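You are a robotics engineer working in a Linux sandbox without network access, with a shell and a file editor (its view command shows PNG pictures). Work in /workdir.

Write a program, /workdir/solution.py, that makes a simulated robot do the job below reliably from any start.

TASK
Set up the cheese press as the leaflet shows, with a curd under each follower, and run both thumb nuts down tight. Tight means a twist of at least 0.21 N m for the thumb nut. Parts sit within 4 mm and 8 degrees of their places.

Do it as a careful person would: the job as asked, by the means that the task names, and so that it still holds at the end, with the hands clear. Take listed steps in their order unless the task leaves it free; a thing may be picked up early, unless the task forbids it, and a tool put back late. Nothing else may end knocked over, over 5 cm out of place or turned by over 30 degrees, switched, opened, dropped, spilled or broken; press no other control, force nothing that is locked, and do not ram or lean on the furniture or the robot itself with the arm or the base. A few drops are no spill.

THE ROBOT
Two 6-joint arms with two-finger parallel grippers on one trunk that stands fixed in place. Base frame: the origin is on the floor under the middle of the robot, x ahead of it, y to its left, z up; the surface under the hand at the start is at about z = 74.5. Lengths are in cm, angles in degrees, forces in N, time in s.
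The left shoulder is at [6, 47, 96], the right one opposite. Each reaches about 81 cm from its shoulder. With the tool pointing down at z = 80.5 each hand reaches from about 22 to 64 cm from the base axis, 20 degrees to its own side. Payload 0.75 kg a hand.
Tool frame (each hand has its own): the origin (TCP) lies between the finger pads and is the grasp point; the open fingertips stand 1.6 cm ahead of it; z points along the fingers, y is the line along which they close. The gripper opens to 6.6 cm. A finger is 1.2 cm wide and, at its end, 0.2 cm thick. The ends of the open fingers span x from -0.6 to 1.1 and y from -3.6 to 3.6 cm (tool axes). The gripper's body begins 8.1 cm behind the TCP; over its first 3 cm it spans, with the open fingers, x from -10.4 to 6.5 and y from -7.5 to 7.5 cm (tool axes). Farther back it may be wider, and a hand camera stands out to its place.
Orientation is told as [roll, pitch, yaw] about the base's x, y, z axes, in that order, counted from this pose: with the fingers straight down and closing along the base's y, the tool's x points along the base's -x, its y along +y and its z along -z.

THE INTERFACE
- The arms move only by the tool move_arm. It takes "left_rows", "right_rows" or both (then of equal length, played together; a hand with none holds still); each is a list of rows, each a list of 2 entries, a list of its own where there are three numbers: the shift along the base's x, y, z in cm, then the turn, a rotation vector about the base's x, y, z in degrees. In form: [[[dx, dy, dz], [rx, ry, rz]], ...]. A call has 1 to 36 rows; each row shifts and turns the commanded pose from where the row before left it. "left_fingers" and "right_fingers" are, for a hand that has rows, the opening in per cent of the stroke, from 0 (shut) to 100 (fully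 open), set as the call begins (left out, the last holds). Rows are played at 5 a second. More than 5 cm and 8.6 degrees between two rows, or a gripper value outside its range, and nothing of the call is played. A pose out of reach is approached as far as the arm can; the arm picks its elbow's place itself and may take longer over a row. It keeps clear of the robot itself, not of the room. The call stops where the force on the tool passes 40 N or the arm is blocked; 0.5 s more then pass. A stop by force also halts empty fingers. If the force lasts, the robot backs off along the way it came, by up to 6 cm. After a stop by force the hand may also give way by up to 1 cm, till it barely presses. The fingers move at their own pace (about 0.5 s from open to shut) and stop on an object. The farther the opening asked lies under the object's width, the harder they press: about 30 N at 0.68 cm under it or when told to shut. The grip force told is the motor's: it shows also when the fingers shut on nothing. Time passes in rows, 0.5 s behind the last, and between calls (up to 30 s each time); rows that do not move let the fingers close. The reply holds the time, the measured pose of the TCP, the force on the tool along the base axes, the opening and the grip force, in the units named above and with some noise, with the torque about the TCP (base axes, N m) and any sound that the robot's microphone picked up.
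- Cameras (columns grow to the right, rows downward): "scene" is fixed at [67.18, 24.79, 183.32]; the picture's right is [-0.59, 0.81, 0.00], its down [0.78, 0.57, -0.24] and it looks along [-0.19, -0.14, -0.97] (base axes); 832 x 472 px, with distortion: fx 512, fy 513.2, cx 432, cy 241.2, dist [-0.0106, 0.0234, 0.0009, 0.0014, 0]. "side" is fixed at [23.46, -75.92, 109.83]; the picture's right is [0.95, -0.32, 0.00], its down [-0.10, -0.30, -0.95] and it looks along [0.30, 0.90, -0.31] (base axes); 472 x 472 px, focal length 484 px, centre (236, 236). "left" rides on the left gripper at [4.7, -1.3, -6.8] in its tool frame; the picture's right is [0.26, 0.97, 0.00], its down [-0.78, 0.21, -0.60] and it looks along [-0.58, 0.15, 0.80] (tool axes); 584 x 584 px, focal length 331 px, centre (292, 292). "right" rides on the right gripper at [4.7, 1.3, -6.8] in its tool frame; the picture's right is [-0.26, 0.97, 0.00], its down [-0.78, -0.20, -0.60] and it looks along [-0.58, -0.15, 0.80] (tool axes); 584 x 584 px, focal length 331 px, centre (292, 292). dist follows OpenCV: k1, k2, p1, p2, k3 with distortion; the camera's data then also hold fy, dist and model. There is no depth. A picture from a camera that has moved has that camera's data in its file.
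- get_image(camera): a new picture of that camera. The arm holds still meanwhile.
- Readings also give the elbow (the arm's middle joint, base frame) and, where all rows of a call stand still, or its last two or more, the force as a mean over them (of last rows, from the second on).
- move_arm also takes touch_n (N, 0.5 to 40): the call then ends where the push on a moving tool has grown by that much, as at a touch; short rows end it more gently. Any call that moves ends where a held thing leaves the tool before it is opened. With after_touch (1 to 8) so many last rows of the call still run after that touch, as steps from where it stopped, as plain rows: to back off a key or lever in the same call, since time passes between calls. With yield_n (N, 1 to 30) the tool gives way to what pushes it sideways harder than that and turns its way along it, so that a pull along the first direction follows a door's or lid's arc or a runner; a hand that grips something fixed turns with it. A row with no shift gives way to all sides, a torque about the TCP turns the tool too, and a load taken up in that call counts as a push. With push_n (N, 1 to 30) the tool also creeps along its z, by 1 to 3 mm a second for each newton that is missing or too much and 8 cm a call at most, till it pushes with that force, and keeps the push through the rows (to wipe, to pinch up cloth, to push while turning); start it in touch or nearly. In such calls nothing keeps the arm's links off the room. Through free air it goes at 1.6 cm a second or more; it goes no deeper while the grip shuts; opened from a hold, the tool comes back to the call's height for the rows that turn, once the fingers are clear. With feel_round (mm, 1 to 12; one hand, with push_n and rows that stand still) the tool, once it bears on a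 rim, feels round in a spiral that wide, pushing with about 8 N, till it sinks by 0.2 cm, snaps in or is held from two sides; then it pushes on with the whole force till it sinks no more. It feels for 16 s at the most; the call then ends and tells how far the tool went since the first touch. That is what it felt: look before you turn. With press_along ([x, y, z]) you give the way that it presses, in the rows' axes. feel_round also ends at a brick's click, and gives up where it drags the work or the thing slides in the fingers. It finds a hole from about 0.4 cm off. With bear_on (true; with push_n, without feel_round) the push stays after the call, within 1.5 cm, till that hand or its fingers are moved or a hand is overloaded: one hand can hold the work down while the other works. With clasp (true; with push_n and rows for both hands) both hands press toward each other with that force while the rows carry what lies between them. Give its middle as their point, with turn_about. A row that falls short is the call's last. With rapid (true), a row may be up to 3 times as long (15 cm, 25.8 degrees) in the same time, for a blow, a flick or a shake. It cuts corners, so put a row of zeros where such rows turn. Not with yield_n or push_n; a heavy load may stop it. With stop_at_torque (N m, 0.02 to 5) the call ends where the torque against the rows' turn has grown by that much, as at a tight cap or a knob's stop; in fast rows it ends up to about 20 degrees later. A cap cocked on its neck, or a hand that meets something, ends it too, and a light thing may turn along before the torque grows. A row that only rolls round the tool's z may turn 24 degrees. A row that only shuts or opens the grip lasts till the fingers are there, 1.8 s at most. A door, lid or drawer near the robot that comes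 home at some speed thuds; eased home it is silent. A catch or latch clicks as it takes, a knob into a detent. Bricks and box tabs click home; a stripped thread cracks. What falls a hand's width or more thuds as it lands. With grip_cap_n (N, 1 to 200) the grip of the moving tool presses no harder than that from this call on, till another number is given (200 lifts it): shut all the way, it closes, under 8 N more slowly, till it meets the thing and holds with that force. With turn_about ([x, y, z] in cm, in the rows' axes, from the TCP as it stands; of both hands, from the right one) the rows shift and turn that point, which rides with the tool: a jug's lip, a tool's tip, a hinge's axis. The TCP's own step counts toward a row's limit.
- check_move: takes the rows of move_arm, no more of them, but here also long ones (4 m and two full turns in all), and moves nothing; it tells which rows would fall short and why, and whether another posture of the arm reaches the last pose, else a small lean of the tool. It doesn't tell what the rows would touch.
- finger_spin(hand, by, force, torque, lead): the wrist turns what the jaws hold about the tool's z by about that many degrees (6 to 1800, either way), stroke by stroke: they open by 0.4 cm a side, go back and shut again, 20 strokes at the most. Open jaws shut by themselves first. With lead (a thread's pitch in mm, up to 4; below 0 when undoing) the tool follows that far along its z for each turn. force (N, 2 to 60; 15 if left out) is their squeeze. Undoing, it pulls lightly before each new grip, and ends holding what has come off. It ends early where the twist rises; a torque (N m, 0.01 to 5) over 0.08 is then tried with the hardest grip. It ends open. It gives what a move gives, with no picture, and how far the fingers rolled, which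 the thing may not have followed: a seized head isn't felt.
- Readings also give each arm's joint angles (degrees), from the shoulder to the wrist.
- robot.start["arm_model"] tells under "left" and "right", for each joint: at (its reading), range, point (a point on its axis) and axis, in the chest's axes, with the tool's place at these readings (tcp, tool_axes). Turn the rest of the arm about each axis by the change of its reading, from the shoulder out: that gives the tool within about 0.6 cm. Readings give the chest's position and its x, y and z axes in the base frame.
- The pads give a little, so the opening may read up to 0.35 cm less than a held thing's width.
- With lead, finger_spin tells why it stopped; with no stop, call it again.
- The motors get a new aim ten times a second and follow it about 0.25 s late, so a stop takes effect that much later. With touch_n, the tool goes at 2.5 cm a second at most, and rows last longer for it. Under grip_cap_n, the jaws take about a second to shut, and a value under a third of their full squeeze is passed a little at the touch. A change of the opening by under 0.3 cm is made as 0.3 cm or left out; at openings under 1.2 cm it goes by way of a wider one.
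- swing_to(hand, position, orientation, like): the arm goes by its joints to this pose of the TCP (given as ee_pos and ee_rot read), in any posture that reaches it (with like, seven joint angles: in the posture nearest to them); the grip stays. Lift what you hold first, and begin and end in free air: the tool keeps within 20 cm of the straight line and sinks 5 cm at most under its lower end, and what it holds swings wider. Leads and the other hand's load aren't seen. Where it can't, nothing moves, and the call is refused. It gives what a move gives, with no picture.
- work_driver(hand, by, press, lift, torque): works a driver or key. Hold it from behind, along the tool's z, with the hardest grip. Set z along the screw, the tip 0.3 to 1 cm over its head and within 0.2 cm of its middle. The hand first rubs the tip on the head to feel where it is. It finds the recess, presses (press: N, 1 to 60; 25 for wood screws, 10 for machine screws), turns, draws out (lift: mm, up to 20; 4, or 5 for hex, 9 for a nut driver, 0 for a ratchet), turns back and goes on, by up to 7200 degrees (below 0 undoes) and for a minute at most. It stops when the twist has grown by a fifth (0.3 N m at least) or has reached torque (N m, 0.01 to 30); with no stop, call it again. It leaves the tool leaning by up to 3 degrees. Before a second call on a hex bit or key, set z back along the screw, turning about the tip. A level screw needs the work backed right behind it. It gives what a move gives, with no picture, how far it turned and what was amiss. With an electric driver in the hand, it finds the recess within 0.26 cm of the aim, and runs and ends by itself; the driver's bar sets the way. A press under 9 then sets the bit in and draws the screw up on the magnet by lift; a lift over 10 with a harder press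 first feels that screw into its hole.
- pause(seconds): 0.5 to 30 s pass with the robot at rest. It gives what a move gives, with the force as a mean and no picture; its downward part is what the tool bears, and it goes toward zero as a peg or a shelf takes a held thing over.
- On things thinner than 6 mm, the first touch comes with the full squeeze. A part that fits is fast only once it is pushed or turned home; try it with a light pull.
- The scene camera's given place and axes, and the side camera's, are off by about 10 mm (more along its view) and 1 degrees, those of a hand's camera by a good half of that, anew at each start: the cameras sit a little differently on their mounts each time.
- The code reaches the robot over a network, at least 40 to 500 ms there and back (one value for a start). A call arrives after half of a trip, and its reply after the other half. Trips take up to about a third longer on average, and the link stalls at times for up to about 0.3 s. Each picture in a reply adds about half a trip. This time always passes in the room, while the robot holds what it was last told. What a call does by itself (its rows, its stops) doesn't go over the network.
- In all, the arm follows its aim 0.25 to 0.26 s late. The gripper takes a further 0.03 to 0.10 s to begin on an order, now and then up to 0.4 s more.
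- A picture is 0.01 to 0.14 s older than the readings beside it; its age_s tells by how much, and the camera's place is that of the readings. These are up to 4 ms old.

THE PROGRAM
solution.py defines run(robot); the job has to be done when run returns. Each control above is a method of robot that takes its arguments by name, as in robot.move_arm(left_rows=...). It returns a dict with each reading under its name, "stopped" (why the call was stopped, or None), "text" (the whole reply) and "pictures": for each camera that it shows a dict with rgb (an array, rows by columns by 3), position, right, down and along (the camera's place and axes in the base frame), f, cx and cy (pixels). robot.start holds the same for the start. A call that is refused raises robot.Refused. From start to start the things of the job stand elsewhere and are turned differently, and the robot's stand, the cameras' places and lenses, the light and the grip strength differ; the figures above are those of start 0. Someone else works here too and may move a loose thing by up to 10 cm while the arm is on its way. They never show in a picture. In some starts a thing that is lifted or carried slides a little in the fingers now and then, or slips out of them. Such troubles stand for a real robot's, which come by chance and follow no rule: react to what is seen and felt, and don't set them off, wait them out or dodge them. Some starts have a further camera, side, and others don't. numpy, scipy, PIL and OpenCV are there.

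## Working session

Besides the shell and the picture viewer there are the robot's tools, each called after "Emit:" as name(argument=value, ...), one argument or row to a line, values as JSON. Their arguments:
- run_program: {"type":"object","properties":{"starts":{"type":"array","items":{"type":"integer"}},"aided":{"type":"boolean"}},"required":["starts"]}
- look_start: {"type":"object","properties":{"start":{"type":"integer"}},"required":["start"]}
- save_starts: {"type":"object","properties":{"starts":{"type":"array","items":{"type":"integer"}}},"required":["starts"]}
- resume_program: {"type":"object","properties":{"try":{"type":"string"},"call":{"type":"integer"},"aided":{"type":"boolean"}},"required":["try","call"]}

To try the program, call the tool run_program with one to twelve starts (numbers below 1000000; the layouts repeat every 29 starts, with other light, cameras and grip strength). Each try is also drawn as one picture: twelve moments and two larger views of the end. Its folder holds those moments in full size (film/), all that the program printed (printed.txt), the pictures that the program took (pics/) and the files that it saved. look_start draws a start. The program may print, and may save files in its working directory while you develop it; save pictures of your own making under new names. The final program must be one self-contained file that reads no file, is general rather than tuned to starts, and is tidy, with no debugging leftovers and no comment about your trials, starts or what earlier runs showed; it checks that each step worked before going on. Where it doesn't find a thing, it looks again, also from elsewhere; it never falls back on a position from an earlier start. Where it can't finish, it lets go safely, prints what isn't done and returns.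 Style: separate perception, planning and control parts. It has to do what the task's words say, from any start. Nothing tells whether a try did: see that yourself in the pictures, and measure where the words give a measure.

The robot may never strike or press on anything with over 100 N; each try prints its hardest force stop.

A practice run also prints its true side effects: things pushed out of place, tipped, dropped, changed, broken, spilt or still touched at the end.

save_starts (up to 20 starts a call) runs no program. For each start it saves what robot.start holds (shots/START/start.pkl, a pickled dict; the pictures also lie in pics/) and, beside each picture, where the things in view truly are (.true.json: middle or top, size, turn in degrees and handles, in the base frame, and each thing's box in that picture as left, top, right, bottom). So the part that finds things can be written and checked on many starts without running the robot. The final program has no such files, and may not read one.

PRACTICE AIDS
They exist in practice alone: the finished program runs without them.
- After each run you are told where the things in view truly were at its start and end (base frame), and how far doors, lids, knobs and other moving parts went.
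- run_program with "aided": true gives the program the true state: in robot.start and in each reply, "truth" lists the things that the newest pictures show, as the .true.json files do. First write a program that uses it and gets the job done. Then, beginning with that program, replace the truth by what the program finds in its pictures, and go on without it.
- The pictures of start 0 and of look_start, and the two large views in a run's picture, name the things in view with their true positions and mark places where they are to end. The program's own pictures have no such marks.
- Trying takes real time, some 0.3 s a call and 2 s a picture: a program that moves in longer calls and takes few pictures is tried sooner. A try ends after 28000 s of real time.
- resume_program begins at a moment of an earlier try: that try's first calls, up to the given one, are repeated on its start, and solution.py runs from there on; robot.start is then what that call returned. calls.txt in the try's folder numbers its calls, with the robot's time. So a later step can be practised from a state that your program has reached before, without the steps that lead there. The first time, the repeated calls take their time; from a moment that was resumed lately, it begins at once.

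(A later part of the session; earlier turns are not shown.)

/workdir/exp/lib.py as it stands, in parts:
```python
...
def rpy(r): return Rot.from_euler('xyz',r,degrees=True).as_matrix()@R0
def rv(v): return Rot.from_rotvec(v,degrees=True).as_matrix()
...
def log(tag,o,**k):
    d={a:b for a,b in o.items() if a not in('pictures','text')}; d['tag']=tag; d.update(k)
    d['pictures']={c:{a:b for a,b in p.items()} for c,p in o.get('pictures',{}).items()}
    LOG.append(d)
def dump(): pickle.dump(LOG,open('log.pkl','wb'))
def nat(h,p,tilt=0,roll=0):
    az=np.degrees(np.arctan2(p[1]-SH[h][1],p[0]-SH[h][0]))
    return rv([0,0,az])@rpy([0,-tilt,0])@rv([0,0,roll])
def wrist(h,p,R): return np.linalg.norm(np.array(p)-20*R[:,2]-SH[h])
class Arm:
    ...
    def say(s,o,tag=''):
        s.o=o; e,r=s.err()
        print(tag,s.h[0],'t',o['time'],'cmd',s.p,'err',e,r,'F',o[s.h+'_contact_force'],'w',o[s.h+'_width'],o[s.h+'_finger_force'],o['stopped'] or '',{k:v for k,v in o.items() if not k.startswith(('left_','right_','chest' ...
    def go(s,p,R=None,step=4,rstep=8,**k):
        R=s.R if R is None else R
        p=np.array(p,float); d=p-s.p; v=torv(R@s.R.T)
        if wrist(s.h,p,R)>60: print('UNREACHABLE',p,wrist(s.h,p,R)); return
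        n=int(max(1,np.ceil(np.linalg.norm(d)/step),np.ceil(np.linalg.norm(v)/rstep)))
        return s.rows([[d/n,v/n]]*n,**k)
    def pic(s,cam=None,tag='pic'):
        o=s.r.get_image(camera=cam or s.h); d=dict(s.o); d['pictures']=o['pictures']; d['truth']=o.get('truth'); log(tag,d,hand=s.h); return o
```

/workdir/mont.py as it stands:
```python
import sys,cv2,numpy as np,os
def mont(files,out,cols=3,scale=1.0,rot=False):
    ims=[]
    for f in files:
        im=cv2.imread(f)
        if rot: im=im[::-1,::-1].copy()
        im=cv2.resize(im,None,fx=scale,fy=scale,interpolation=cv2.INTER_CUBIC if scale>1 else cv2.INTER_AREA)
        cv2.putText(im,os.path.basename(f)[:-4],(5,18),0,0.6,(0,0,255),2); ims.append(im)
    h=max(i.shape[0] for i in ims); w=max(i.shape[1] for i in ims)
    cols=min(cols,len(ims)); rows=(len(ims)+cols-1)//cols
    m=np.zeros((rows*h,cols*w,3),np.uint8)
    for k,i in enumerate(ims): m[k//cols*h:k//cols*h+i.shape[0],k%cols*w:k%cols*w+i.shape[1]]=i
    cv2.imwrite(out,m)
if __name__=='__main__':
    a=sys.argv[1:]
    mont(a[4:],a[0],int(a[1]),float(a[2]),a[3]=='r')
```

```bash
cd /workdir; cat > exp/kin.py <<'E'
import numpy as np
from scipy.spatial.transform import Rotation as Rot
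def _rot(a,deg):
    t=np.radians(deg); K=np.array([[0,-a[2],a[1]],[a[2],0,-a[0]],[-a[1],a[0],0]])
    return np.eye(3)+np.sin(t)*K+(1-np.cos(t))*K@K
class Kin:
    J=[0,1,3,4,5,6]
    def __init__(s,start,h):
        m=start['arm_model'][h]; o=np.array([0,0,96.])
        s.at=np.array(m['at'])[s.J]; s.pt=np.array(m['point'])[s.J]+o; s.ax=np.array(m['axis'])[s.J]
        s.ax/=np.linalg.norm(s.ax,axis=1)[:,None]
        s.tcp=np.array(m['tcp'])+o; s.R=Rot.from_matrix(np.array(m['tool_axes']).T).as_matrix(); s.rng=np.array(m['range'])[s.J]
    def fk(s,q,full=False):
        R=np.eye(3); t=np.zeros(3); A=[];P=[]
        for i in range(6):
            A.append(R@s.ax[i]); P.append(R@s.pt[i]+t)
            r=_rot(s.ax[i],q[i]-s.at[i]); t=R@(s.pt[i]-r@s.pt[i])+t; R=R@r
        p=R@s.tcp+t
        if full: return p,R@s.R,np.array(A),np.array(P)
        return p,R@s.R
    def ik(s,p,R,q):
        q=np.array(q,float)
        for it in range(40):
            pp,RR,A,P=s.fk(q,True)
            e=np.r_[p-pp,20*Rot.from_matrix(R@RR.T).as_rotvec()]
            if np.abs(e).max()<1e-5: break
            Jm=np.vstack([np.cross(A,pp-P).T,20*A.T])
            d=np.degrees(np.linalg.solve(Jm.T@Jm+1e-3*np.eye(6),Jm.T@e)); q+=d*min(1,15/np.abs(d).max())
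        return q
E
cat > exp/a1.py <<'E'
import sys; sys.path.insert(0,'exp')
from lib import *; from kin import *
st=pickle.load(open('shots/0/start.pkl','rb')); L=pickle.load(open(sys.argv[1]+'/log.pkl','rb'))
K=Kin(st,'right')
for d in L:
    q=np.array(d['right_joint angles'])[K.J]
    qm=K.ik(np.array(d['right_ee_pos']),rpy(d['right_ee_rot']),q); qc=K.ik(d['cp'],d['cR'],q)
    if d is L[0]: q0=qc; print(q, K.fk(q)[0], d['right_ee_pos'])
    print(d['tag'],qc-q0,'meas',qm-q0,'lag',qc-qm)
E
python3 exp/a1.py runs/005_start0 | awk 'NR<32 || NR>57' | cut -c1-170
```

```text
[42.9 26.3 85.9  0.7 67.2 -0.5] [ 39.99 -15.09  88.95] [40.0, -15.14, 88.93]
 [0. 0. 0. 0. 0. 0.] meas [-0.43 -1.24  0.17  0.76  0.48 -0.46] lag [ 0.43  1.24 -0.17 -0.76 -0.48  0.46]
x+ [-0.08  0.13 -0.22 -0.    0.09 -0.08] meas [-0.36 -0.85  0.37  0.65  0.28 -0.65] lag [ 0.28  0.98 -0.59 -0.65 -0.19  0.57]
x+ [-0.17  0.26 -0.44 -0.    0.18 -0.17] meas [-0.39 -0.74  0.34  0.65  0.31 -0.78] lag [ 0.22  1.   -0.78 -0.65 -0.13  0.61]
x+ [-0.25  0.39 -0.67 -0.    0.27 -0.25] meas [-0.46 -0.57  0.2   0.65  0.38 -0.84] lag [ 0.2   0.96 -0.87 -0.65 -0.11  0.59]
x+ [-0.33  0.52 -0.89 -0.    0.37 -0.33] meas [-0.5  -0.45  0.15  0.65  0.32 -0.89] lag [ 0.16  0.98 -1.03 -0.65  0.05  0.55]
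x+ [-0.42  0.66 -1.11 -0.    0.46 -0.42] meas [-0.56 -0.44  0.08  0.65  0.27 -0.95] lag [ 0.14  1.09 -1.19 -0.65  0.19  0.53]
x+ [-0.5   0.79 -1.34 -0.    0.55 -0.5 ] meas [-0.78 -0.38 -0.07  0.65  0.25 -1.17] lag [ 0.28  1.16 -1.27 -0.65  0.3   0.67]
x+ [-0.58  0.92 -1.56 -0.    0.64 -0.58] meas [-0.78 -0.23 -0.36  0.65  0.4  -1.17] lag [ 0.2   1.15 -1.2  -0.65  0.25  0.59]
x+ [-0.66  1.05 -1.79 -0.    0.74 -0.66] meas [-0.79  0.02 -0.76  0.65  0.65 -1.18] lag [ 0.13  1.03 -1.03 -0.65  0.09  0.52]
x- [-0.58  0.92 -1.56 -0.    0.64 -0.58] meas [-0.8  -0.01 -0.73  0.65  0.55 -1.19] lag [ 0.22  0.93 -0.83 -0.65  0.1   0.61]
x- [-0.5   0.79 -1.34 -0.    0.55 -0.5 ] meas [-0.81  0.03 -0.8   0.65  0.58 -1.2 ] lag [ 0.31  0.76 -0.54 -0.65 -0.03  0.7 ]
x- [-0.42  0.66 -1.11 -0.    0.46 -0.42] meas [-0.79  0.04 -0.79  0.65  0.56 -1.18] lag [ 0.38  0.62 -0.33 -0.65 -0.1   0.76]
x- [-0.33  0.52 -0.89 -0.    0.37 -0.33] meas [-0.71  0.01 -0.73  0.65  0.54 -1.2 ] lag [ 0.37  0.52 -0.15 -0.65 -0.17  0.86]
x- [-0.25  0.39 -0.67 -0.    0.27 -0.25] meas [-0.7   0.05 -0.75  0.65  0.61 -1.19] lag [ 0.45  0.34  0.09 -0.65 -0.34  0.93]
x- [-0.17  0.26 -0.44 -0.    0.18 -0.17] meas [-0.57  0.03 -0.43  0.65  0.51 -1.06] lag [ 0.41  0.23 -0.01 -0.65 -0.32  0.89]
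x- [-0.08  0.13 -0.22 -0.    0.09 -0.08] meas [-0.46  0.05 -0.33  0.65  0.49 -0.95] lag [ 0.38  0.08  0.11 -0.65 -0.4   0.87]
x- [ 0.  0. -0. -0.  0.  0.] meas [-0.47  0.02  0.02  0.65  0.27 -0.96] lag [ 0.47 -0.02 -0.02 -0.65 -0.27  0.96]
x- [ 0.08 -0.13  0.22  0.   -0.09  0.08] meas [-0.34  0.11  0.17  0.64  0.23 -0.93] lag [ 0.42 -0.24  0.05 -0.64 -0.32  1.01]
x- [ 0.17 -0.26  0.44  0.   -0.18  0.17] meas [-0.23  0.03  0.54  0.64  0.14 -0.82] lag [ 0.4  -0.29 -0.1  -0.64 -0.32  0.99]
x- [ 0.25 -0.39  0.66  0.   -0.27  0.25] meas [-0.16  0.08  0.61  0.65  0.12 -0.65] lag [ 0.41 -0.47  0.05 -0.65 -0.39  0.9 ]
x- [ 0.34 -0.52  0.87  0.   -0.36  0.34] meas [-0.06  0.03  0.77  0.65  0.1  -0.56] lag [ 0.4  -0.55  0.1  -0.65 -0.46  0.89]
x- [ 0.42 -0.64  1.09  0.   -0.45  0.42] meas [ 0.09  0.02  1.31  0.65 -0.23 -0.41] lag [ 0.34 -0.67 -0.22 -0.65 -0.22  0.83]
x- [ 0.51 -0.77  1.31  0.   -0.53  0.51] meas [ 0.16  0.04  1.41  0.65 -0.24 -0.33] lag [ 0.35 -0.81 -0.1  -0.65 -0.29  0.84]
x+ [ 0.42 -0.64  1.09  0.   -0.45  0.42] meas [ 0.16  0.02  1.45  0.65 -0.26 -0.33] lag [ 0.26 -0.66 -0.36 -0.65 -0.18  0.76]
x+ [ 0.34 -0.52  0.87  0.   -0.36  0.34] meas [ 0.15 -0.    1.46  0.65 -0.26 -0.34] lag [ 0.19 -0.51 -0.59 -0.65 -0.1   0.68]
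x+ [ 0.25 -0.39  0.66  0.   -0.27  0.25] meas [ 0.15 -0.05  1.51  0.65 -0.36 -0.34] lag [ 0.1  -0.34 -0.86 -0.65  0.1   0.6 ]
x+ [ 0.17 -0.26  0.44  0.   -0.18  0.17] meas [ 0.04 -0.06  1.46  0.65 -0.29 -0.36] lag [ 0.13 -0.19 -1.02 -0.65  0.11  0.53]
x+ [ 0.08 -0.13  0.22  0.   -0.09  0.08] meas [-0.04 -0.03  1.25  0.65 -0.22 -0.44] lag [ 0.13 -0.1  -1.03 -0.65  0.13  0.52]
x+ [ 0.  0. -0.  0.  0.  0.] meas [-0.08 -0.07  0.98  0.65 -0.11 -0.48] lag [ 0.08  0.07 -0.98 -0.65  0.11  0.48]
y+ [ 0.09  0.12 -0.21  0.    0.09  0.09] meas [-0.05 -0.05  0.63  0.65  0.02 -0.45] lag [ 0.14  0.17 -0.84 -0.65  0.06  0.53]
y+ [-0.  0. -0.  0.  0.  0.] meas [-0.53 -0.05  0.73  0.64 -0.07 -1.02] lag [ 0.53  0.05 -0.73 -0.64  0.07  1.02]
z+ [ 0.   -0.08 -0.08 -0.    0.15  0.  ] meas [-0.46 -0.01  0.61  0.64  0.11 -0.95] lag [ 0.46 -0.06 -0.69 -0.64  0.04  0.95]
z+ [ 0.   -0.15 -0.16 -0.    0.31  0.  ] meas [-0.38 -0.01  0.49  0.64  0.33 -0.97] lag [ 0.38 -0.14 -0.64 -0.64 -0.03  0.97]
z+ [ 0.   -0.23 -0.24 -0.    0.46  0.  ] meas [-0.38 -0.    0.43  0.64  0.38 -0.97] lag [ 0.38 -0.23 -0.67 -0.64  0.08  0.97]
z+ [ 0.   -0.3  -0.32 -0.    0.62  0.  ] meas [-0.4  -0.09  0.45  0.64  0.55 -0.98] lag [ 0.4  -0.22 -0.76 -0.64  0.07  0.98]
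z+ [ 0.   -0.38 -0.4  -0.    0.78  0.  ] meas [-0.35 -0.1   0.41  0.64  0.7  -0.93] lag [ 0.35 -0.28 -0.81 -0.64  0.08  0.93]
z+ [ 0.   -0.45 -0.48 -0.    0.93  0.  ] meas [-0.33 -0.03  0.28  0.64  0.77 -0.91] lag [ 0.33 -0.42 -0.75 -0.64  0.16  0.91]
z+ [ 0.   -0.53 -0.56 -0.    1.09  0.  ] meas [-0.33 -0.03  0.21  0.63  1.03 -0.91] lag [ 0.33 -0.49 -0.77 -0.63  0.06  0.91]
z+ [ 0.   -0.6  -0.64 -0.    1.24  0.  ] meas [-0.33 -0.07  0.18  0.63  1.1  -0.91] lag [ 0.33 -0.53 -0.82 -0.63  0.14  0.91]
z- [ 0.   -0.53 -0.56 -0.    1.09  0.  ] meas [-0.33 -0.07  0.11  0.63  1.17 -0.91] lag [ 0.33 -0.46 -0.67 -0.63 -0.08  0.91]
z- [ 0.   -0.45 -0.48 -0.    0.93  0.  ] meas [-0.34 -0.11  0.13  0.63  1.08 -0.91] lag [ 0.34 -0.34 -0.61 -0.63 -0.15  0.91]
z- [ 0.   -0.38 -0.4  -0.    0.78  0.  ] meas [-0.35 -0.09  0.05  0.63  1.14 -0.92] lag [ 0.35 -0.29 -0.45 -0.63 -0.37  0.92]
z- [ 0.   -0.3  -0.32 -0.    0.62  0.  ] meas [-0.34 -0.08 -0.01  0.63  1.11 -0.91] lag [ 0.34 -0.22 -0.3  -0.63 -0.49  0.91]
z- [ 0.   -0.23 -0.24 -0.    0.46  0.  ] meas [-0.33 -0.12  0.02  0.64  1.01 -0.91] lag [ 0.33 -0.11 -0.26 -0.64 -0.54  0.91]
z- [ 0.   -0.15 -0.16 -0.    0.31  0.  ] meas [-0.34 -0.16  0.04  0.64  0.82 -0.92] lag [ 0.34  0.   -0.2  -0.64 -0.51  0.92]
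z- [ 0.   -0.08 -0.08 -0.    0.15  0.  ] meas [-0.34 -0.16  0.04  0.64  0.63 -0.93] lag [ 0.34  0.08 -0.12 -0.64 -0.47  0.93]
z- [ 0.  0. -0. -0.  0.  0.] meas [-0.33 -0.11 -0.02  0.64  0.64 -0.92] lag [ 0.33  0.11  0.02 -0.64 -0.64  0.92]
z- [ 0.    0.08  0.08  0.   -0.15 -0.  ] meas [-0.32 -0.11  0.05  0.65  0.27 -0.91] lag [ 0.32  0.19  0.03 -0.65 -0.43  0.91]
z- [ 0.    0.15  0.15  0.   -0.31 -0.  ] meas [-0.32 -0.1   0.09  0.65  0.12 -0.91] lag [ 0.32  0.25  0.07 -0.65 -0.43  0.91]
z- [ 0.    0.23  0.23  0.   -0.46 -0.  ] meas [-0.31 -0.08  0.1   0.65 -0.01 -0.9 ] lag [ 0.31  0.32  0.13 -0.65 -0.45  0.9 ]
z- [ 0.    0.31  0.31  0.   -0.62 -0.  ] meas [-0.32 -0.09  0.17  0.65 -0.17 -0.92] lag [ 0.32  0.4   0.14 -0.65 -0.44  0.92]
z- [ 0.    0.39  0.38  0.   -0.77 -0.  ] meas [-0.32 -0.09  0.23  0.65 -0.22 -0.92] lag [ 0.32  0.48  0.15 -0.65 -0.55  0.92]
z- [ 0.    0.47  0.45  0.   -0.92 -0.  ] meas [-0.29 -0.05  0.41  0.66 -0.44 -0.89] lag [ 0.29  0.52  0.05 -0.66 -0.48  0.89]
z+ [ 0.    0.39  0.38  0.   -0.77 -0.  ] meas [-0.29 -0.12  0.58  0.66 -0.65 -0.89] lag [ 0.29  0.51 -0.2  -0.66 -0.12  0.89]
z+ [ 0.    0.31  0.31  0.   -0.62 -0.  ] meas [-0.29 -0.07  0.53  0.66 -0.56 -0.89] lag [ 0.29  0.38 -0.22 -0.66 -0.06  0.89]
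z+ [ 0.    0.23  0.23  0.   -0.46 -0.  ] meas [-0.31 -0.07  0.59  0.66 -0.62 -0.91] lag [ 0.31  0.3  -0.36 -0.66  0.16  0.91]
z+ [ 0.    0.15  0.15  0.   -0.31 -0.  ] meas [-0.31 -0.07  0.6   0.65 -0.42 -0.91] lag [ 0.31  0.22 -0.44 -0.65  0.11  0.91]
z+ [ 0.    0.08  0.08  0.   -0.15 -0.  ] meas [-0.28 -0.03  0.57  0.65 -0.34 -0.88] lag [ 0.28  0.11 -0.5  -0.65  0.18  0.88]
z+ [ 0.  0. -0.  0.  0.  0.] meas [-0.28 -0.03  0.58  0.65 -0.14 -0.88] lag [ 0.28  0.03 -0.58 -0.65  0.14  0.88]
```

```bash
cd /workdir; cat > exp/e2.py <<'E'
CAM={'left':np.array([4.7,-1.3,-6.8]),'right':np.array([4.7,1.3,-6.8])}
def view(h,target,dist,tilt,roll,lean=0,ang=16):
    p=np.array(target,float)
    for i in range(4):
        R=nat(h,p,tilt,0)@rv([lean,0,0])@rv([0,0,roll])
        d=R@np.array([-np.sin(np.radians(ang)),0,np.cos(np.radians(ang))])
        p=target-dist*d-R@CAM[h]
    return p,R
def run(robot):
    rng=np.random.default_rng(1)
    T={t['name']:t for t in robot.start['truth']}
    b=np.array(T['cheese press base']['centre'],float); b[2]=79
    L=Arm(robot,'left'); Rr=Arm(robot,'right')
    park={'left':np.array([30,40,104.]),'right':np.array([30,-40,104.])}
    for A in (L,Rr): A.go(park[A.h],nat(A.h,park[A.h]))
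    L.pic('scene')
    for A in (L,Rr):
        n=0
        for k in range(3000):
            p,R=view(A.h,b+np.r_[rng.normal(0,2,2),0],rng.uniform(24,42),rng.uniform(-10,40),rng.uniform(-90,90),rng.uniform(-15,15),rng.uniform(12,30))
            if wrist(A.h,p,R)>58.5 or p[2]<97.5 or p[0]>58 or p[0]<22: continue
            A.go(p,R); A.say(robot.pause(seconds=0.5)); A.pic(); n+=1
            if n>=22: break
        A.go(park[A.h],nat(A.h,park[A.h]))
    dump()
E
cat exp/lib.py exp/e2.py > solution.py
```

```text
(no output)
```

Emit:
run_program(
  starts=[0,1,19],
  aided=true,
)

```text
start 0: the program ran to its end; ended at 180 s after 137 calls; force stops 0; side effects: none; picture: runs/006_start0/film.png
truly, at the start (base frame, cm): cheese press base middle [44.9, 11.2, 83.3], turned 101.0 degrees; whey pan middle [66.7, 45.7, 76.3], turned 103.0 degrees; cheese mold middle [47.8, 52.1, 78.5], turned -107.0 degrees; cheese curd middle [54.2, -10.2, 77.5], turned -85.0 degrees; follower middle [36.8, -17.6, 77.3], turned 173.0 degrees; cheese mold middle [60.1, 28.6, 78.5], turned -52.0 degrees; cheese curd middle [55.0, -19.2, 77.5], turned -85.0 degrees; follower middle [41.3, -8.2, 77.7], turned -61.0 degrees; press bar middle [63.2, -17.9, 77.1], turned -85.0 degrees; press spring middle [48.5, 31.5, 77.0], turned 86.0 degrees; press spring middle [42.7, 27.6, 77.0], turned -178.0 degrees; thumb nut middle [57.5, -26.4, 76.3], turned 131.0 degrees; thumb nut middle [41.6, -28.9, 76.3], turned 155.0 degrees; second cheese press parts board middle [53.0, -18.8, 75.4], turned -85.0 degrees
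truly, at the end (base frame, cm): cheese press base middle [44.9, 11.2, 83.3], turned 101.0 degrees; whey pan middle [66.7, 45.7, 76.3], turned 103.0 degrees; cheese mold middle [47.8, 52.1, 78.5], turned -107.0 degrees; cheese curd middle [54.2, -10.2, 77.5], turned -85.0 degrees; follower middle [36.8, -17.6, 77.3], turned 173.0 degrees; cheese mold middle [60.1, 28.6, 78.5], turned -52.0 degrees; cheese curd middle [55.0, -19.2, 77.5], turned -85.0 degrees; follower middle [41.3, -8.2, 77.7], turned -61.0 degrees; press bar middle [63.2, -17.9, 77.1], turned -85.0 degrees; press spring middle [48.5, 31.5, 77.0], turned 86.0 degrees; press spring middle [42.7, 27.6, 77.0], turned -178.0 degrees; thumb nut middle [57.5, -26.4, 76.3], turned 131.0 degrees; thumb nut middle [41.6, -28.9, 76.3], turned 155.0 degrees; first cheese press parts board middle [53.5, 39.0, 75.6], turned -90.0 degrees; second cheese press parts board middle [53.0, -18.8, 75.4], turned -85.0 degrees
35.1 cmd [ 35.41  -9.8  100.87] err [ 0.22  0.25 -0.75] [-1.12  1.78  1.37] F [6.6, 8.3, -0.1] w 6.59 0.0  
 r t 138.2 cmd [ 31.94  -3.19 101.9 ] err [ 0.06 -0.14  0.23] [-0.18 -0.91 -0.24] F [-6.0, -9.9, -3.6] w 6.59 0.0  
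 r t 139.4 cmd [ 31.94  -3.19 101.9 ] err [ 0.06 -0.09  0.24] [-0.18 -0.81 -0.34] F [-6.0, -8.8, -3.6] w 6.59 0.1  
 r t 141.6 cmd [ 28.65  -1.85 105.99] err [-0.06 -0.    0.27] [ 0.57  0.36 -0.15] F [-6.0, -13.7, -6.4] w 6.59 0.1  
 r t 142.8 cmd [ 28.65  -1.85 105.99] err [-0.05 -0.    0.3 ] [ 0.35  0.36 -0.11] F [-5.4, -12.1, -5.8] w 6.59 0.1  
 r t 145.9 cmd [43.95 -4.28 99.58] err [-0.3  -0.13  0.08] [-0.68  1.74  0.35] F [-7.7, -8.2, -1.7] w 6.59 0.0  
 r t 147.1 cmd [43.95 -4.28 99.58] err [-0.26 -0.09  0.11] [-0.55  1.69  0.44] F [-7.4, -7.7, -0.8] w 6.59 0.0  
 r t 151.1 cmd [ 30.6   -1.96 105.44] err [ 0.31  0.24 -1.23] [-1.42  0.23 -0.  ] F [7.7, 12.1, 4.2] w 6.59 0.0  
 r t 152.2 cmd [ 30.6   -1.96 105.44] err [ 0.24  0.25 -1.23] [-1.3   0.42 -0.29] F [5.7, 9.7, 1.1] w 6.59 0.0  
 r t 156.6 cmd [ 34.79  -4.37 103.  ] err [ 0.18  0.28 -1.2 ] [-1.96  2.69 -0.02] F [6.4, 12.4, 1.6] w 6.59 0.0  
 r t 157.8 cmd [ 34.79  -4.37 103.  ] err [ 0.21  0.21 -1.2 ] [-2.    2.56 -0.02] F [6.3, 12.2, 2.3] w 6.59 0.0  
 r t 159.3 cmd [ 41.07 -10.13 106.12] err [ 0.04  0.32 -1.45] [-2.46  2.85  0.4 ] F [-0.1, 0.1, -5.9] w 6.59 0.1  
 r t 160.5 cmd [ 41.07 -10.13 106.12] err [ 0.07  0.32 -1.38] [-2.39  2.92  0.41] F [0.0, 0.6, -5.6] w 6.59 0.0  
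 r t 162.1 cmd [ 44.37  -2.55 103.39] err [-0.24 -0.31  0.07] [-0.89  1.64  0.39] F [-10.4, -13.1, -6.3] w 6.59 0.0  
 r t 163.3 cmd [ 44.37  -2.55 103.39] err [-0.16 -0.22  0.14] [-0.88  1.5   0.39] F [-10.9, -13.3, -6.3] w 6.59 0.1  
 r t 168.2 cmd [ 33.81  -3.37 106.52] err [ 0.37  0.32 -1.1 ] [-1.56  0.1   0.19] F [7.1, 11.3, 4.3] w 6.59 0.0  
 r t 169.4 cmd [ 33.81  -3.37 106.52] err [ 0.34  0.3  -1.19] [-1.4   0.26  0.  ] F [6.8, 10.7, 3.8] w 6.59 0.1  
 r t 171.0 cmd [ 26.27  -6.38 100.91] err [ 0.23  0.06 -0.39] [-1.47  0.15 -0.64] F [3.5, 8.9, 0.1] w 6.59 0.1  
 r t 172.2 cmd [ 26.27  -6.38 100.91] err [ 0.13  0.   -0.51] [-1.45 -0.07 -0.42] F [5.7, 8.7, 0.5] w 6.59 0.0  
 r t 175.7 cmd [38.93 -1.09 98.19] err [-0.37 -0.    0.16] [0.2  1.54 0.55] F [-7.0, -11.6, -2.2] w 6.59 0.0  
 r t 176.9 cmd [38.93 -1.09 98.19] err [-0.3   0.09  0.18] [-0.01  1.48  0.61] F [-6.6, -10.3, -2.7] w 6.59 0.0  
 r t 180.2 cmd [ 30. -40. 104.] err [0.22 0.29 0.51] [0.45 0.24 0.24] F [6.6, 2.2, 3.1] w 6.59 0.0

start 1: the program ran to its end; ended at 191 s after 137 calls; force stops 0; side effects: none; picture: runs/006_start1/film.png
truly, at the start (base frame, cm): cheese press base middle [45.1, 4.8, 83.3], turned -76.0 degrees; whey pan middle [64.5, 42.9, 76.3], turned 1.0 degrees; cheese mold middle [51.2, 49.0, 78.2], turned 93.0 degrees; cheese curd middle [55.2, -16.8, 77.5], turned -93.0 degrees; follower middle [38.3, -14.8, 77.5], turned 165.0 degrees; cheese mold middle [48.7, 37.6, 78.5], turned -109.0 degrees; cheese curd middle [54.8, -25.8, 77.5], turned -93.0 degrees; follower middle [47.6, -19.5, 77.7], turned -83.0 degrees; press bar middle [63.1, -25.6, 77.1], turned -93.0 degrees; press spring middle [47.7, 20.6, 77.0], turned -150.0 degrees; press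 spring middle [35.7, 23.1, 76.0], turned 160.0 degrees; thumb nut middle [54.4, -32.6, 76.3], turned -146.0 degrees; thumb nut middle [37.5, -27.9, 75.7], turned -91.0 degrees; second cheese press parts board middle [52.9, -25.2, 75.4], turned -93.0 degrees; first cheese press parts board middle [53.5, 34.0, 75.6], turned -90.0 degrees
truly, at the end (base frame, cm): cheese press base middle [45.1, 4.8, 83.3], turned -76.0 degrees; whey pan middle [64.5, 42.9, 76.3], turned 1.0 degrees; cheese mold middle [51.2, 49.0, 78.2], turned 93.0 degrees; cheese curd middle [55.2, -16.8, 77.5], turned -93.0 degrees; follower middle [38.3, -14.8, 77.5], turned 165.0 degrees; cheese mold middle [48.7, 37.6, 78.5], turned -109.0 degrees; cheese curd middle [54.8, -25.8, 77.5], turned -93.0 degrees; follower middle [47.6, -19.5, 77.7], turned -83.0 degrees; press bar middle [63.1, -25.6, 77.1], turned -93.0 degrees; press spring middle [47.7, 20.6, 77.0], turned -150.0 degrees; press spring middle [35.7, 23.1, 76.0], turned 160.0 degrees; thumb nut middle [54.4, -32.6, 76.3], turned -146.0 degrees; thumb nut middle [37.5, -27.9, 75.7], turned -91.0 degrees; first cheese press parts board middle [53.5, 34.0, 75.6], turned -90.0 degrees; second cheese press parts board middle [52.9, -25.2, 75.4], turned -93.0 degrees
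 t 145.8 cmd [27.44  5.11 99.43] err [ 0.21 -0.35 -0.17] [-0.46 -0.54  0.26] F [-6.4, -16.7, -4.3] w 6.59 0.0  
 r t 147.9 cmd [32.02 -2.95 98.63] err [ 0.12  0.28 -1.91] [-1.18  0.81  0.05] F [6.4, 15.6, 0.7] w 6.59 0.2  
 r t 149.2 cmd [32.02 -2.95 98.63] err [ 0.16  0.21 -1.92] [-1.32  0.84  0.14] F [6.7, 14.5, 0.2] w 6.59 0.0  
 r t 151.7 cmd [ 31.51  -8.83 101.9 ] err [ 0.18 -0.02 -1.15] [-1.62  0.07  0.1 ] F [6.4, 9.1, 2.4] w 6.59 0.0  
 r t 152.9 cmd [ 31.51  -8.83 101.9 ] err [ 0.15 -0.06 -1.17] [-1.4   0.25  0.01] F [7.5, 9.0, 1.5] w 6.59 0.1  
 r t 155.2 cmd [ 28.44  -7.51 105.99] err [ 0.05 -0.46 -0.01] [ 0.71  0.06 -0.08] F [-3.8, -9.7, -5.0] w 6.59 0.0  
 r t 156.4 cmd [ 28.44  -7.51 105.99] err [ 0.07 -0.38 -0.03] [ 0.45 -0.06  0.03] F [-3.2, -8.5, -5.1] w 6.59 0.1  
 r t 160.0 cmd [ 43.01 -10.44  99.58] err [-0.15 -0.25  0.12] [-0.21  1.39  0.68] F [-1.0, -0.8, 2.9] w 6.59 0.0  
 r t 161.2 cmd [ 43.01 -10.44  99.58] err [-0.12 -0.23  0.11] [-0.17  1.29  0.67] F [-0.7, -1.3, 2.4] w 6.59 0.1  
 r t 165.4 cmd [ 30.18  -7.63 105.44] err [ 0.29  0.08 -1.15] [-1.59  0.42 -0.01] F [7.3, 9.3, 2.7] w 6.59 0.2  
 r t 166.6 cmd [ 30.18  -7.63 105.44] err [ 0.24  0.06 -1.18] [-1.58  0.52 -0.11] F [6.7, 9.1, 2.7] w 6.59 0.1  
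 r t 171.2 cmd [ 34.08 -10.39 103.  ] err [ 0.14  0.06 -1.09] [-1.7   2.41  0.2 ] F [6.4, 10.2, 2.3] w 6.59 0.1  
 r t 172.5 cmd [ 34.08 -10.39 103.  ] err [ 0.13  0.04 -1.09] [-1.79  2.36  0.4 ] F [5.8, 10.2, 0.9] w 6.59 0.0  
 r t 174.2 cmd [ 39.8  -16.29 106.12] err [ 0.19  0.1  -1.49] [-1.98  2.73  0.34] F [1.0, -0.1, -5.8] w 6.59 0.1  
 r t 175.4 cmd [ 39.8  -16.29 106.12] err [ 0.26  0.09 -1.36] [-1.76  2.79  0.25] F [0.5, 1.3, -5.3] w 6.59 0.0  
 r t 177.3 cmd [ 43.62  -9.05 103.39] err [-0.15 -0.37 -0.03] [-0.7   1.49  0.36] F [-9.3, -9.8, -4.5] w 6.59 0.0  
 r t 178.5 cmd [ 43.62  -9.05 103.39] err [-0.11 -0.32  0.01] [-0.7   1.49  0.26] F [-7.8, -8.8, -4.6] w 6.59 0.2  
 r t 183.6 cmd [ 33.28  -9.14 106.52] err [ 0.23  0.3  -1.02] [-1.47  0.37  0.21] F [8.0, 8.7, 3.6] w 6.59 0.1  
 r t 184.8 cmd [ 33.28  -9.14 106.52] err [ 0.21  0.3  -1.03] [-1.47  0.37  0.11] F [7.6, 10.1, 2.5] w 6.59 0.1  
 r t 186.5 cmd [ 25.86 -12.03 100.91] err [ 0.23  0.04 -0.49] [-1.51  0.56 -0.3 ] F [5.1, 7.6, 1.2] w 6.59 0.2  
 r t 187.8 cmd [ 25.86 -12.03 100.91] err [ 0.09 -0.04 -0.61] [-1.33  0.26 -0.26] F [5.2, 7.5, 0.6] w 6.59 0.0  
 r t 190.5 cmd [ 30. -40. 104.] err [-0.23  0.08  0.35] [ 1.26 -0.05 -0.16] F [-7.0, -2.0, -5.9] w 6.59 0.0

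start 19: the program ran to its end; ended at 186 s after 137 calls; force stops 0; side effects: none; picture: runs/006_start19/film.png
truly, at the start (base frame, cm): cheese press base middle [44.7, -0.4, 83.3], turned 6.0 degrees; whey pan middle [64.3, 35.6, 76.3], turned 156.0 degrees; cheese mold middle [57.8, 49.9, 78.0], turned -147.0 degrees; cheese curd middle [55.0, -15.5, 77.5], turned -89.0 degrees; follower middle [41.3, -13.8, 77.7], turned -77.0 degrees; cheese mold middle [47.6, 37.2, 78.5], turned -38.0 degrees; cheese curd middle [55.2, -24.4, 77.5], turned -89.0 degrees; follower middle [42.2, -22.4, 77.7], turned -38.0 degrees; press bar middle [63.5, -23.7, 77.1], turned -89.0 degrees; press spring middle [54.8, 22.8, 77.0], turned 88.0 degrees; press spring middle [44.5, 27.6, 77.0], turned -87.0 degrees; thumb nut middle [54.4, -30.7, 76.3], turned 113.0 degrees; thumb nut middle [38.6, -34.0, 75.8], turned -125.0 degrees; second cheese press parts board middle [53.2, -24.0, 75.4], turned -89.0 degrees; first cheese press parts board middle [53.2, 33.8, 75.6], turned -88.0 degrees
truly, at the end (base frame, cm): cheese press base middle [44.7, -0.4, 83.3], turned 6.0 degrees; whey pan middle [64.3, 35.6, 76.3], turned 156.0 degrees; cheese mold middle [57.8, 49.9, 78.0], turned -147.0 degrees; cheese curd middle [55.0, -15.5, 77.5], turned -89.0 degrees; follower middle [41.3, -13.8, 77.7], turned -77.0 degrees; cheese mold middle [47.6, 37.2, 78.5], turned -38.0 degrees; cheese curd middle [55.2, -24.4, 77.5], turned -89.0 degrees; follower middle [42.2, -22.4, 77.7], turned -38.0 degrees; press bar middle [63.5, -23.7, 77.1], turned -89.0 degrees; press spring middle [54.8, 22.8, 77.0], turned 88.0 degrees; press spring middle [44.5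, 27.6, 77.0], turned -87.0 degrees; thumb nut middle [54.4, -30.7, 76.3], turned 113.0 degrees; thumb nut middle [38.6, -34.0, 75.8], turned -125.0 degrees; first cheese press parts board middle [53.2, 33.8, 75.6], turned -88.0 degrees; second cheese press parts board middle [53.2, -24.0, 75.4], turned -89.0 degrees
 [6.4, 5.9, 2.4] w 6.6 0.1  
 r t 142.7 cmd [ 32.39 -20.07 100.87] err [ 0.    0.16 -0.54] [-0.36  1.85  0.4 ] F [7.4, 3.5, 0.8] w 6.6 0.0  
 r t 145.7 cmd [26.96  0.37 99.43] err [-0.02 -0.37 -0.14] [-0.1  -0.76  0.24] F [-3.4, -12.7, -2.7] w 6.6 0.0  
 r t 146.9 cmd [26.96  0.37 99.43] err [ 0.   -0.27 -0.12] [-0.19 -0.65  0.01] F [-4.0, -12.7, -3.5] w 6.6 0.1  
 r t 149.0 cmd [31.43 -7.65 98.63] err [-0.07  0.21 -1.47] [-0.72  1.1   0.12] F [6.1, 13.4, 0.1] w 6.6 0.1  
 r t 150.2 cmd [31.43 -7.65 98.63] err [-0.06  0.09 -1.46] [-0.94  1.09  0.09] F [4.5, 9.4, -0.9] w 6.6 0.0  
 r t 152.6 cmd [ 30.64 -13.42 101.9 ] err [ 0.04  0.13 -0.86] [-1.59  0.33  0.32] F [6.7, 8.6, 1.1] w 6.6 0.0  
 r t 153.8 cmd [ 30.64 -13.42 101.9 ] err [ 0.04  0.11 -0.84] [-1.38  0.4   0.12] F [7.2, 7.2, 1.2] w 6.6 0.1  
 r t 157.2 cmd [ 42.33 -10.96 107.14] err [-0.07  0.07 -0.16] [ 0.71  1.34 -0.6 ] F [-12.1, -11.2, -7.8] w 6.6 0.0  
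 r t 158.4 cmd [ 42.33 -10.96 107.14] err [-0.04  0.08 -0.14] [ 0.59  1.26 -0.41] F [-10.0, -9.3, -5.2] w 6.6 0.1  
 r t 161.0 cmd [ 27.76 -12.13 105.99] err [ 0.32  0.35 -0.89] [-0.82  0.67  0.38] F [6.2, 10.6, 3.5] w 6.6 0.1  
 r t 162.2 cmd [ 27.76 -12.13 105.99] err [ 0.28  0.32 -0.89] [-0.78  0.58  0.28] F [6.1, 10.2, 3.8] w 6.6 0.2  
 r t 165.4 cmd [ 41.66 -15.39  99.58] err [-0.19 -0.1   0.34] [0.03 1.24 0.44] F [-2.9, -1.3, 2.6] w 6.6 0.1  
 r t 166.6 cmd [ 41.66 -15.39  99.58] err [-0.17 -0.09  0.3 ] [0.12 1.27 0.44] F [-2.3, -1.9, 3.0] w 6.6 0.2  
 r t 170.6 cmd [ 29.32 -12.26 105.44] err [ 0.39  0.22 -0.99] [-1.38  0.44 -0.06] F [6.6, 8.2, 2.7] w 6.6 0.0  
 r t 171.7 cmd [ 29.32 -12.26 105.44] err [ 0.36  0.21 -0.98] [-1.27  0.53 -0.15] F [5.9, 6.5, 2.4] w 6.6 0.0  
 r t 173.5 cmd [ 29.12  -5.15 105.86] err [ 0.03 -0.11  0.04] [ 0.54 -0.29 -0.5 ] F [-6.5, -12.7, -6.1] w 6.6 0.0  
 r t 174.7 cmd [ 29.12  -5.15 105.86] err [ 0.06 -0.06  0.07] [ 0.35 -0.42 -0.41] F [-6.0, -11.8, -6.4] w 6.6 0.0  
 r t 176.3 cmd [ 35.18  -7.62 107.88] err [ 0.07  0.15 -1.75] [-2.45  1.14  0.25] F [1.2, 1.0, -3.8] w 6.6 0.1  
 r t 177.5 cmd [ 35.18  -7.62 107.88] err [ 0.09  0.15 -1.64] [-2.25  1.1   0.14] F [0.8, 0.8, -3.8] w 6.6 0.2  
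 r t 181.2 cmd [ 38.39  -6.97 107.27] err [ 0.26  0.38 -1.75] [-1.39  2.63 -0.34] F [9.2, 14.8, 6.1] w 6.6 0.2  
 r t 182.4 cmd [ 38.39  -6.97 107.27] err [ 0.26  0.38 -1.72] [-1.39  2.53 -0.24] F [9.3, 13.0, 4.7] w 6.6 0.1  
 r t 185.4 cmd [ 30. -40. 104.] err [0.28 0.38 0.11] [0.39 0.43 0.64] F [8.5, 2.1, 2.5] w 6.6 0.0
```

```bash
cd /workdir; ls runs/006_start0/pics | wc -l; python3 mont.py v/a.png 4 0.8 n $(ls runs/006_start0/pics/*_left.png | sed -n 2,13p)
```

```text
98
```

View /workdir/v/a.png

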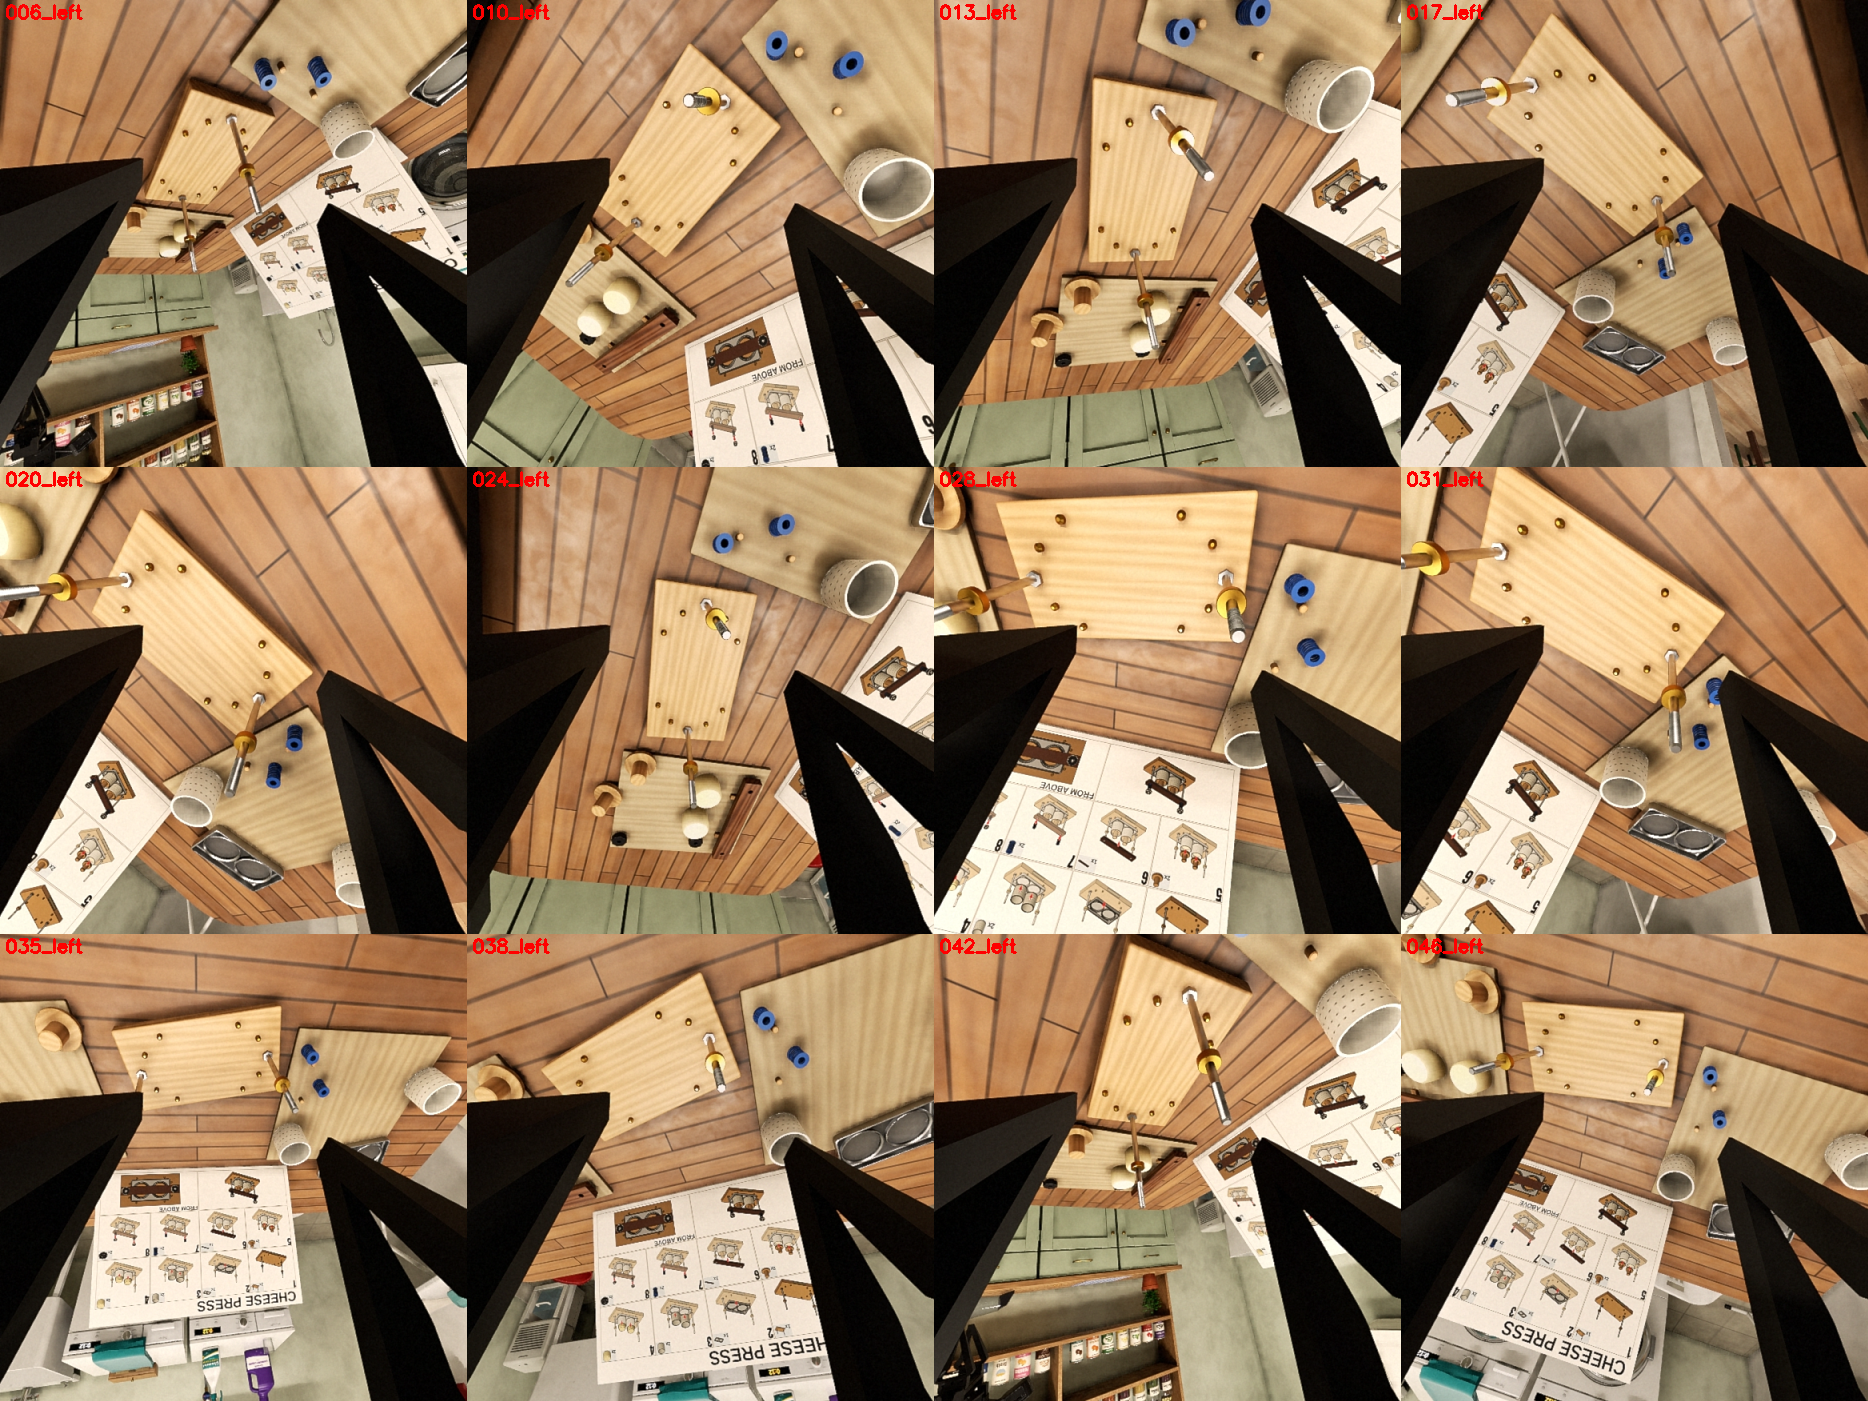

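```bash
cd /workdir; python3 -c "
import cv2,numpy as np
a=cv2.imread('runs/006_start0/pics/042_left.png')[0:270,170:440]
b=cv2.imread('runs/006_start0/pics/028_left.png')[0:270,170:440]
c=cv2.imread('runs/006_start0/pics/017_left.png')[0:270,30:300]
cv2.imwrite('v/a.png',cv2.resize(np.hstack([a,b,c]),None,fx=2.4,fy=2.4,interpolation=cv2.INTER_CUBIC))
"
```

```text
(no output)
```

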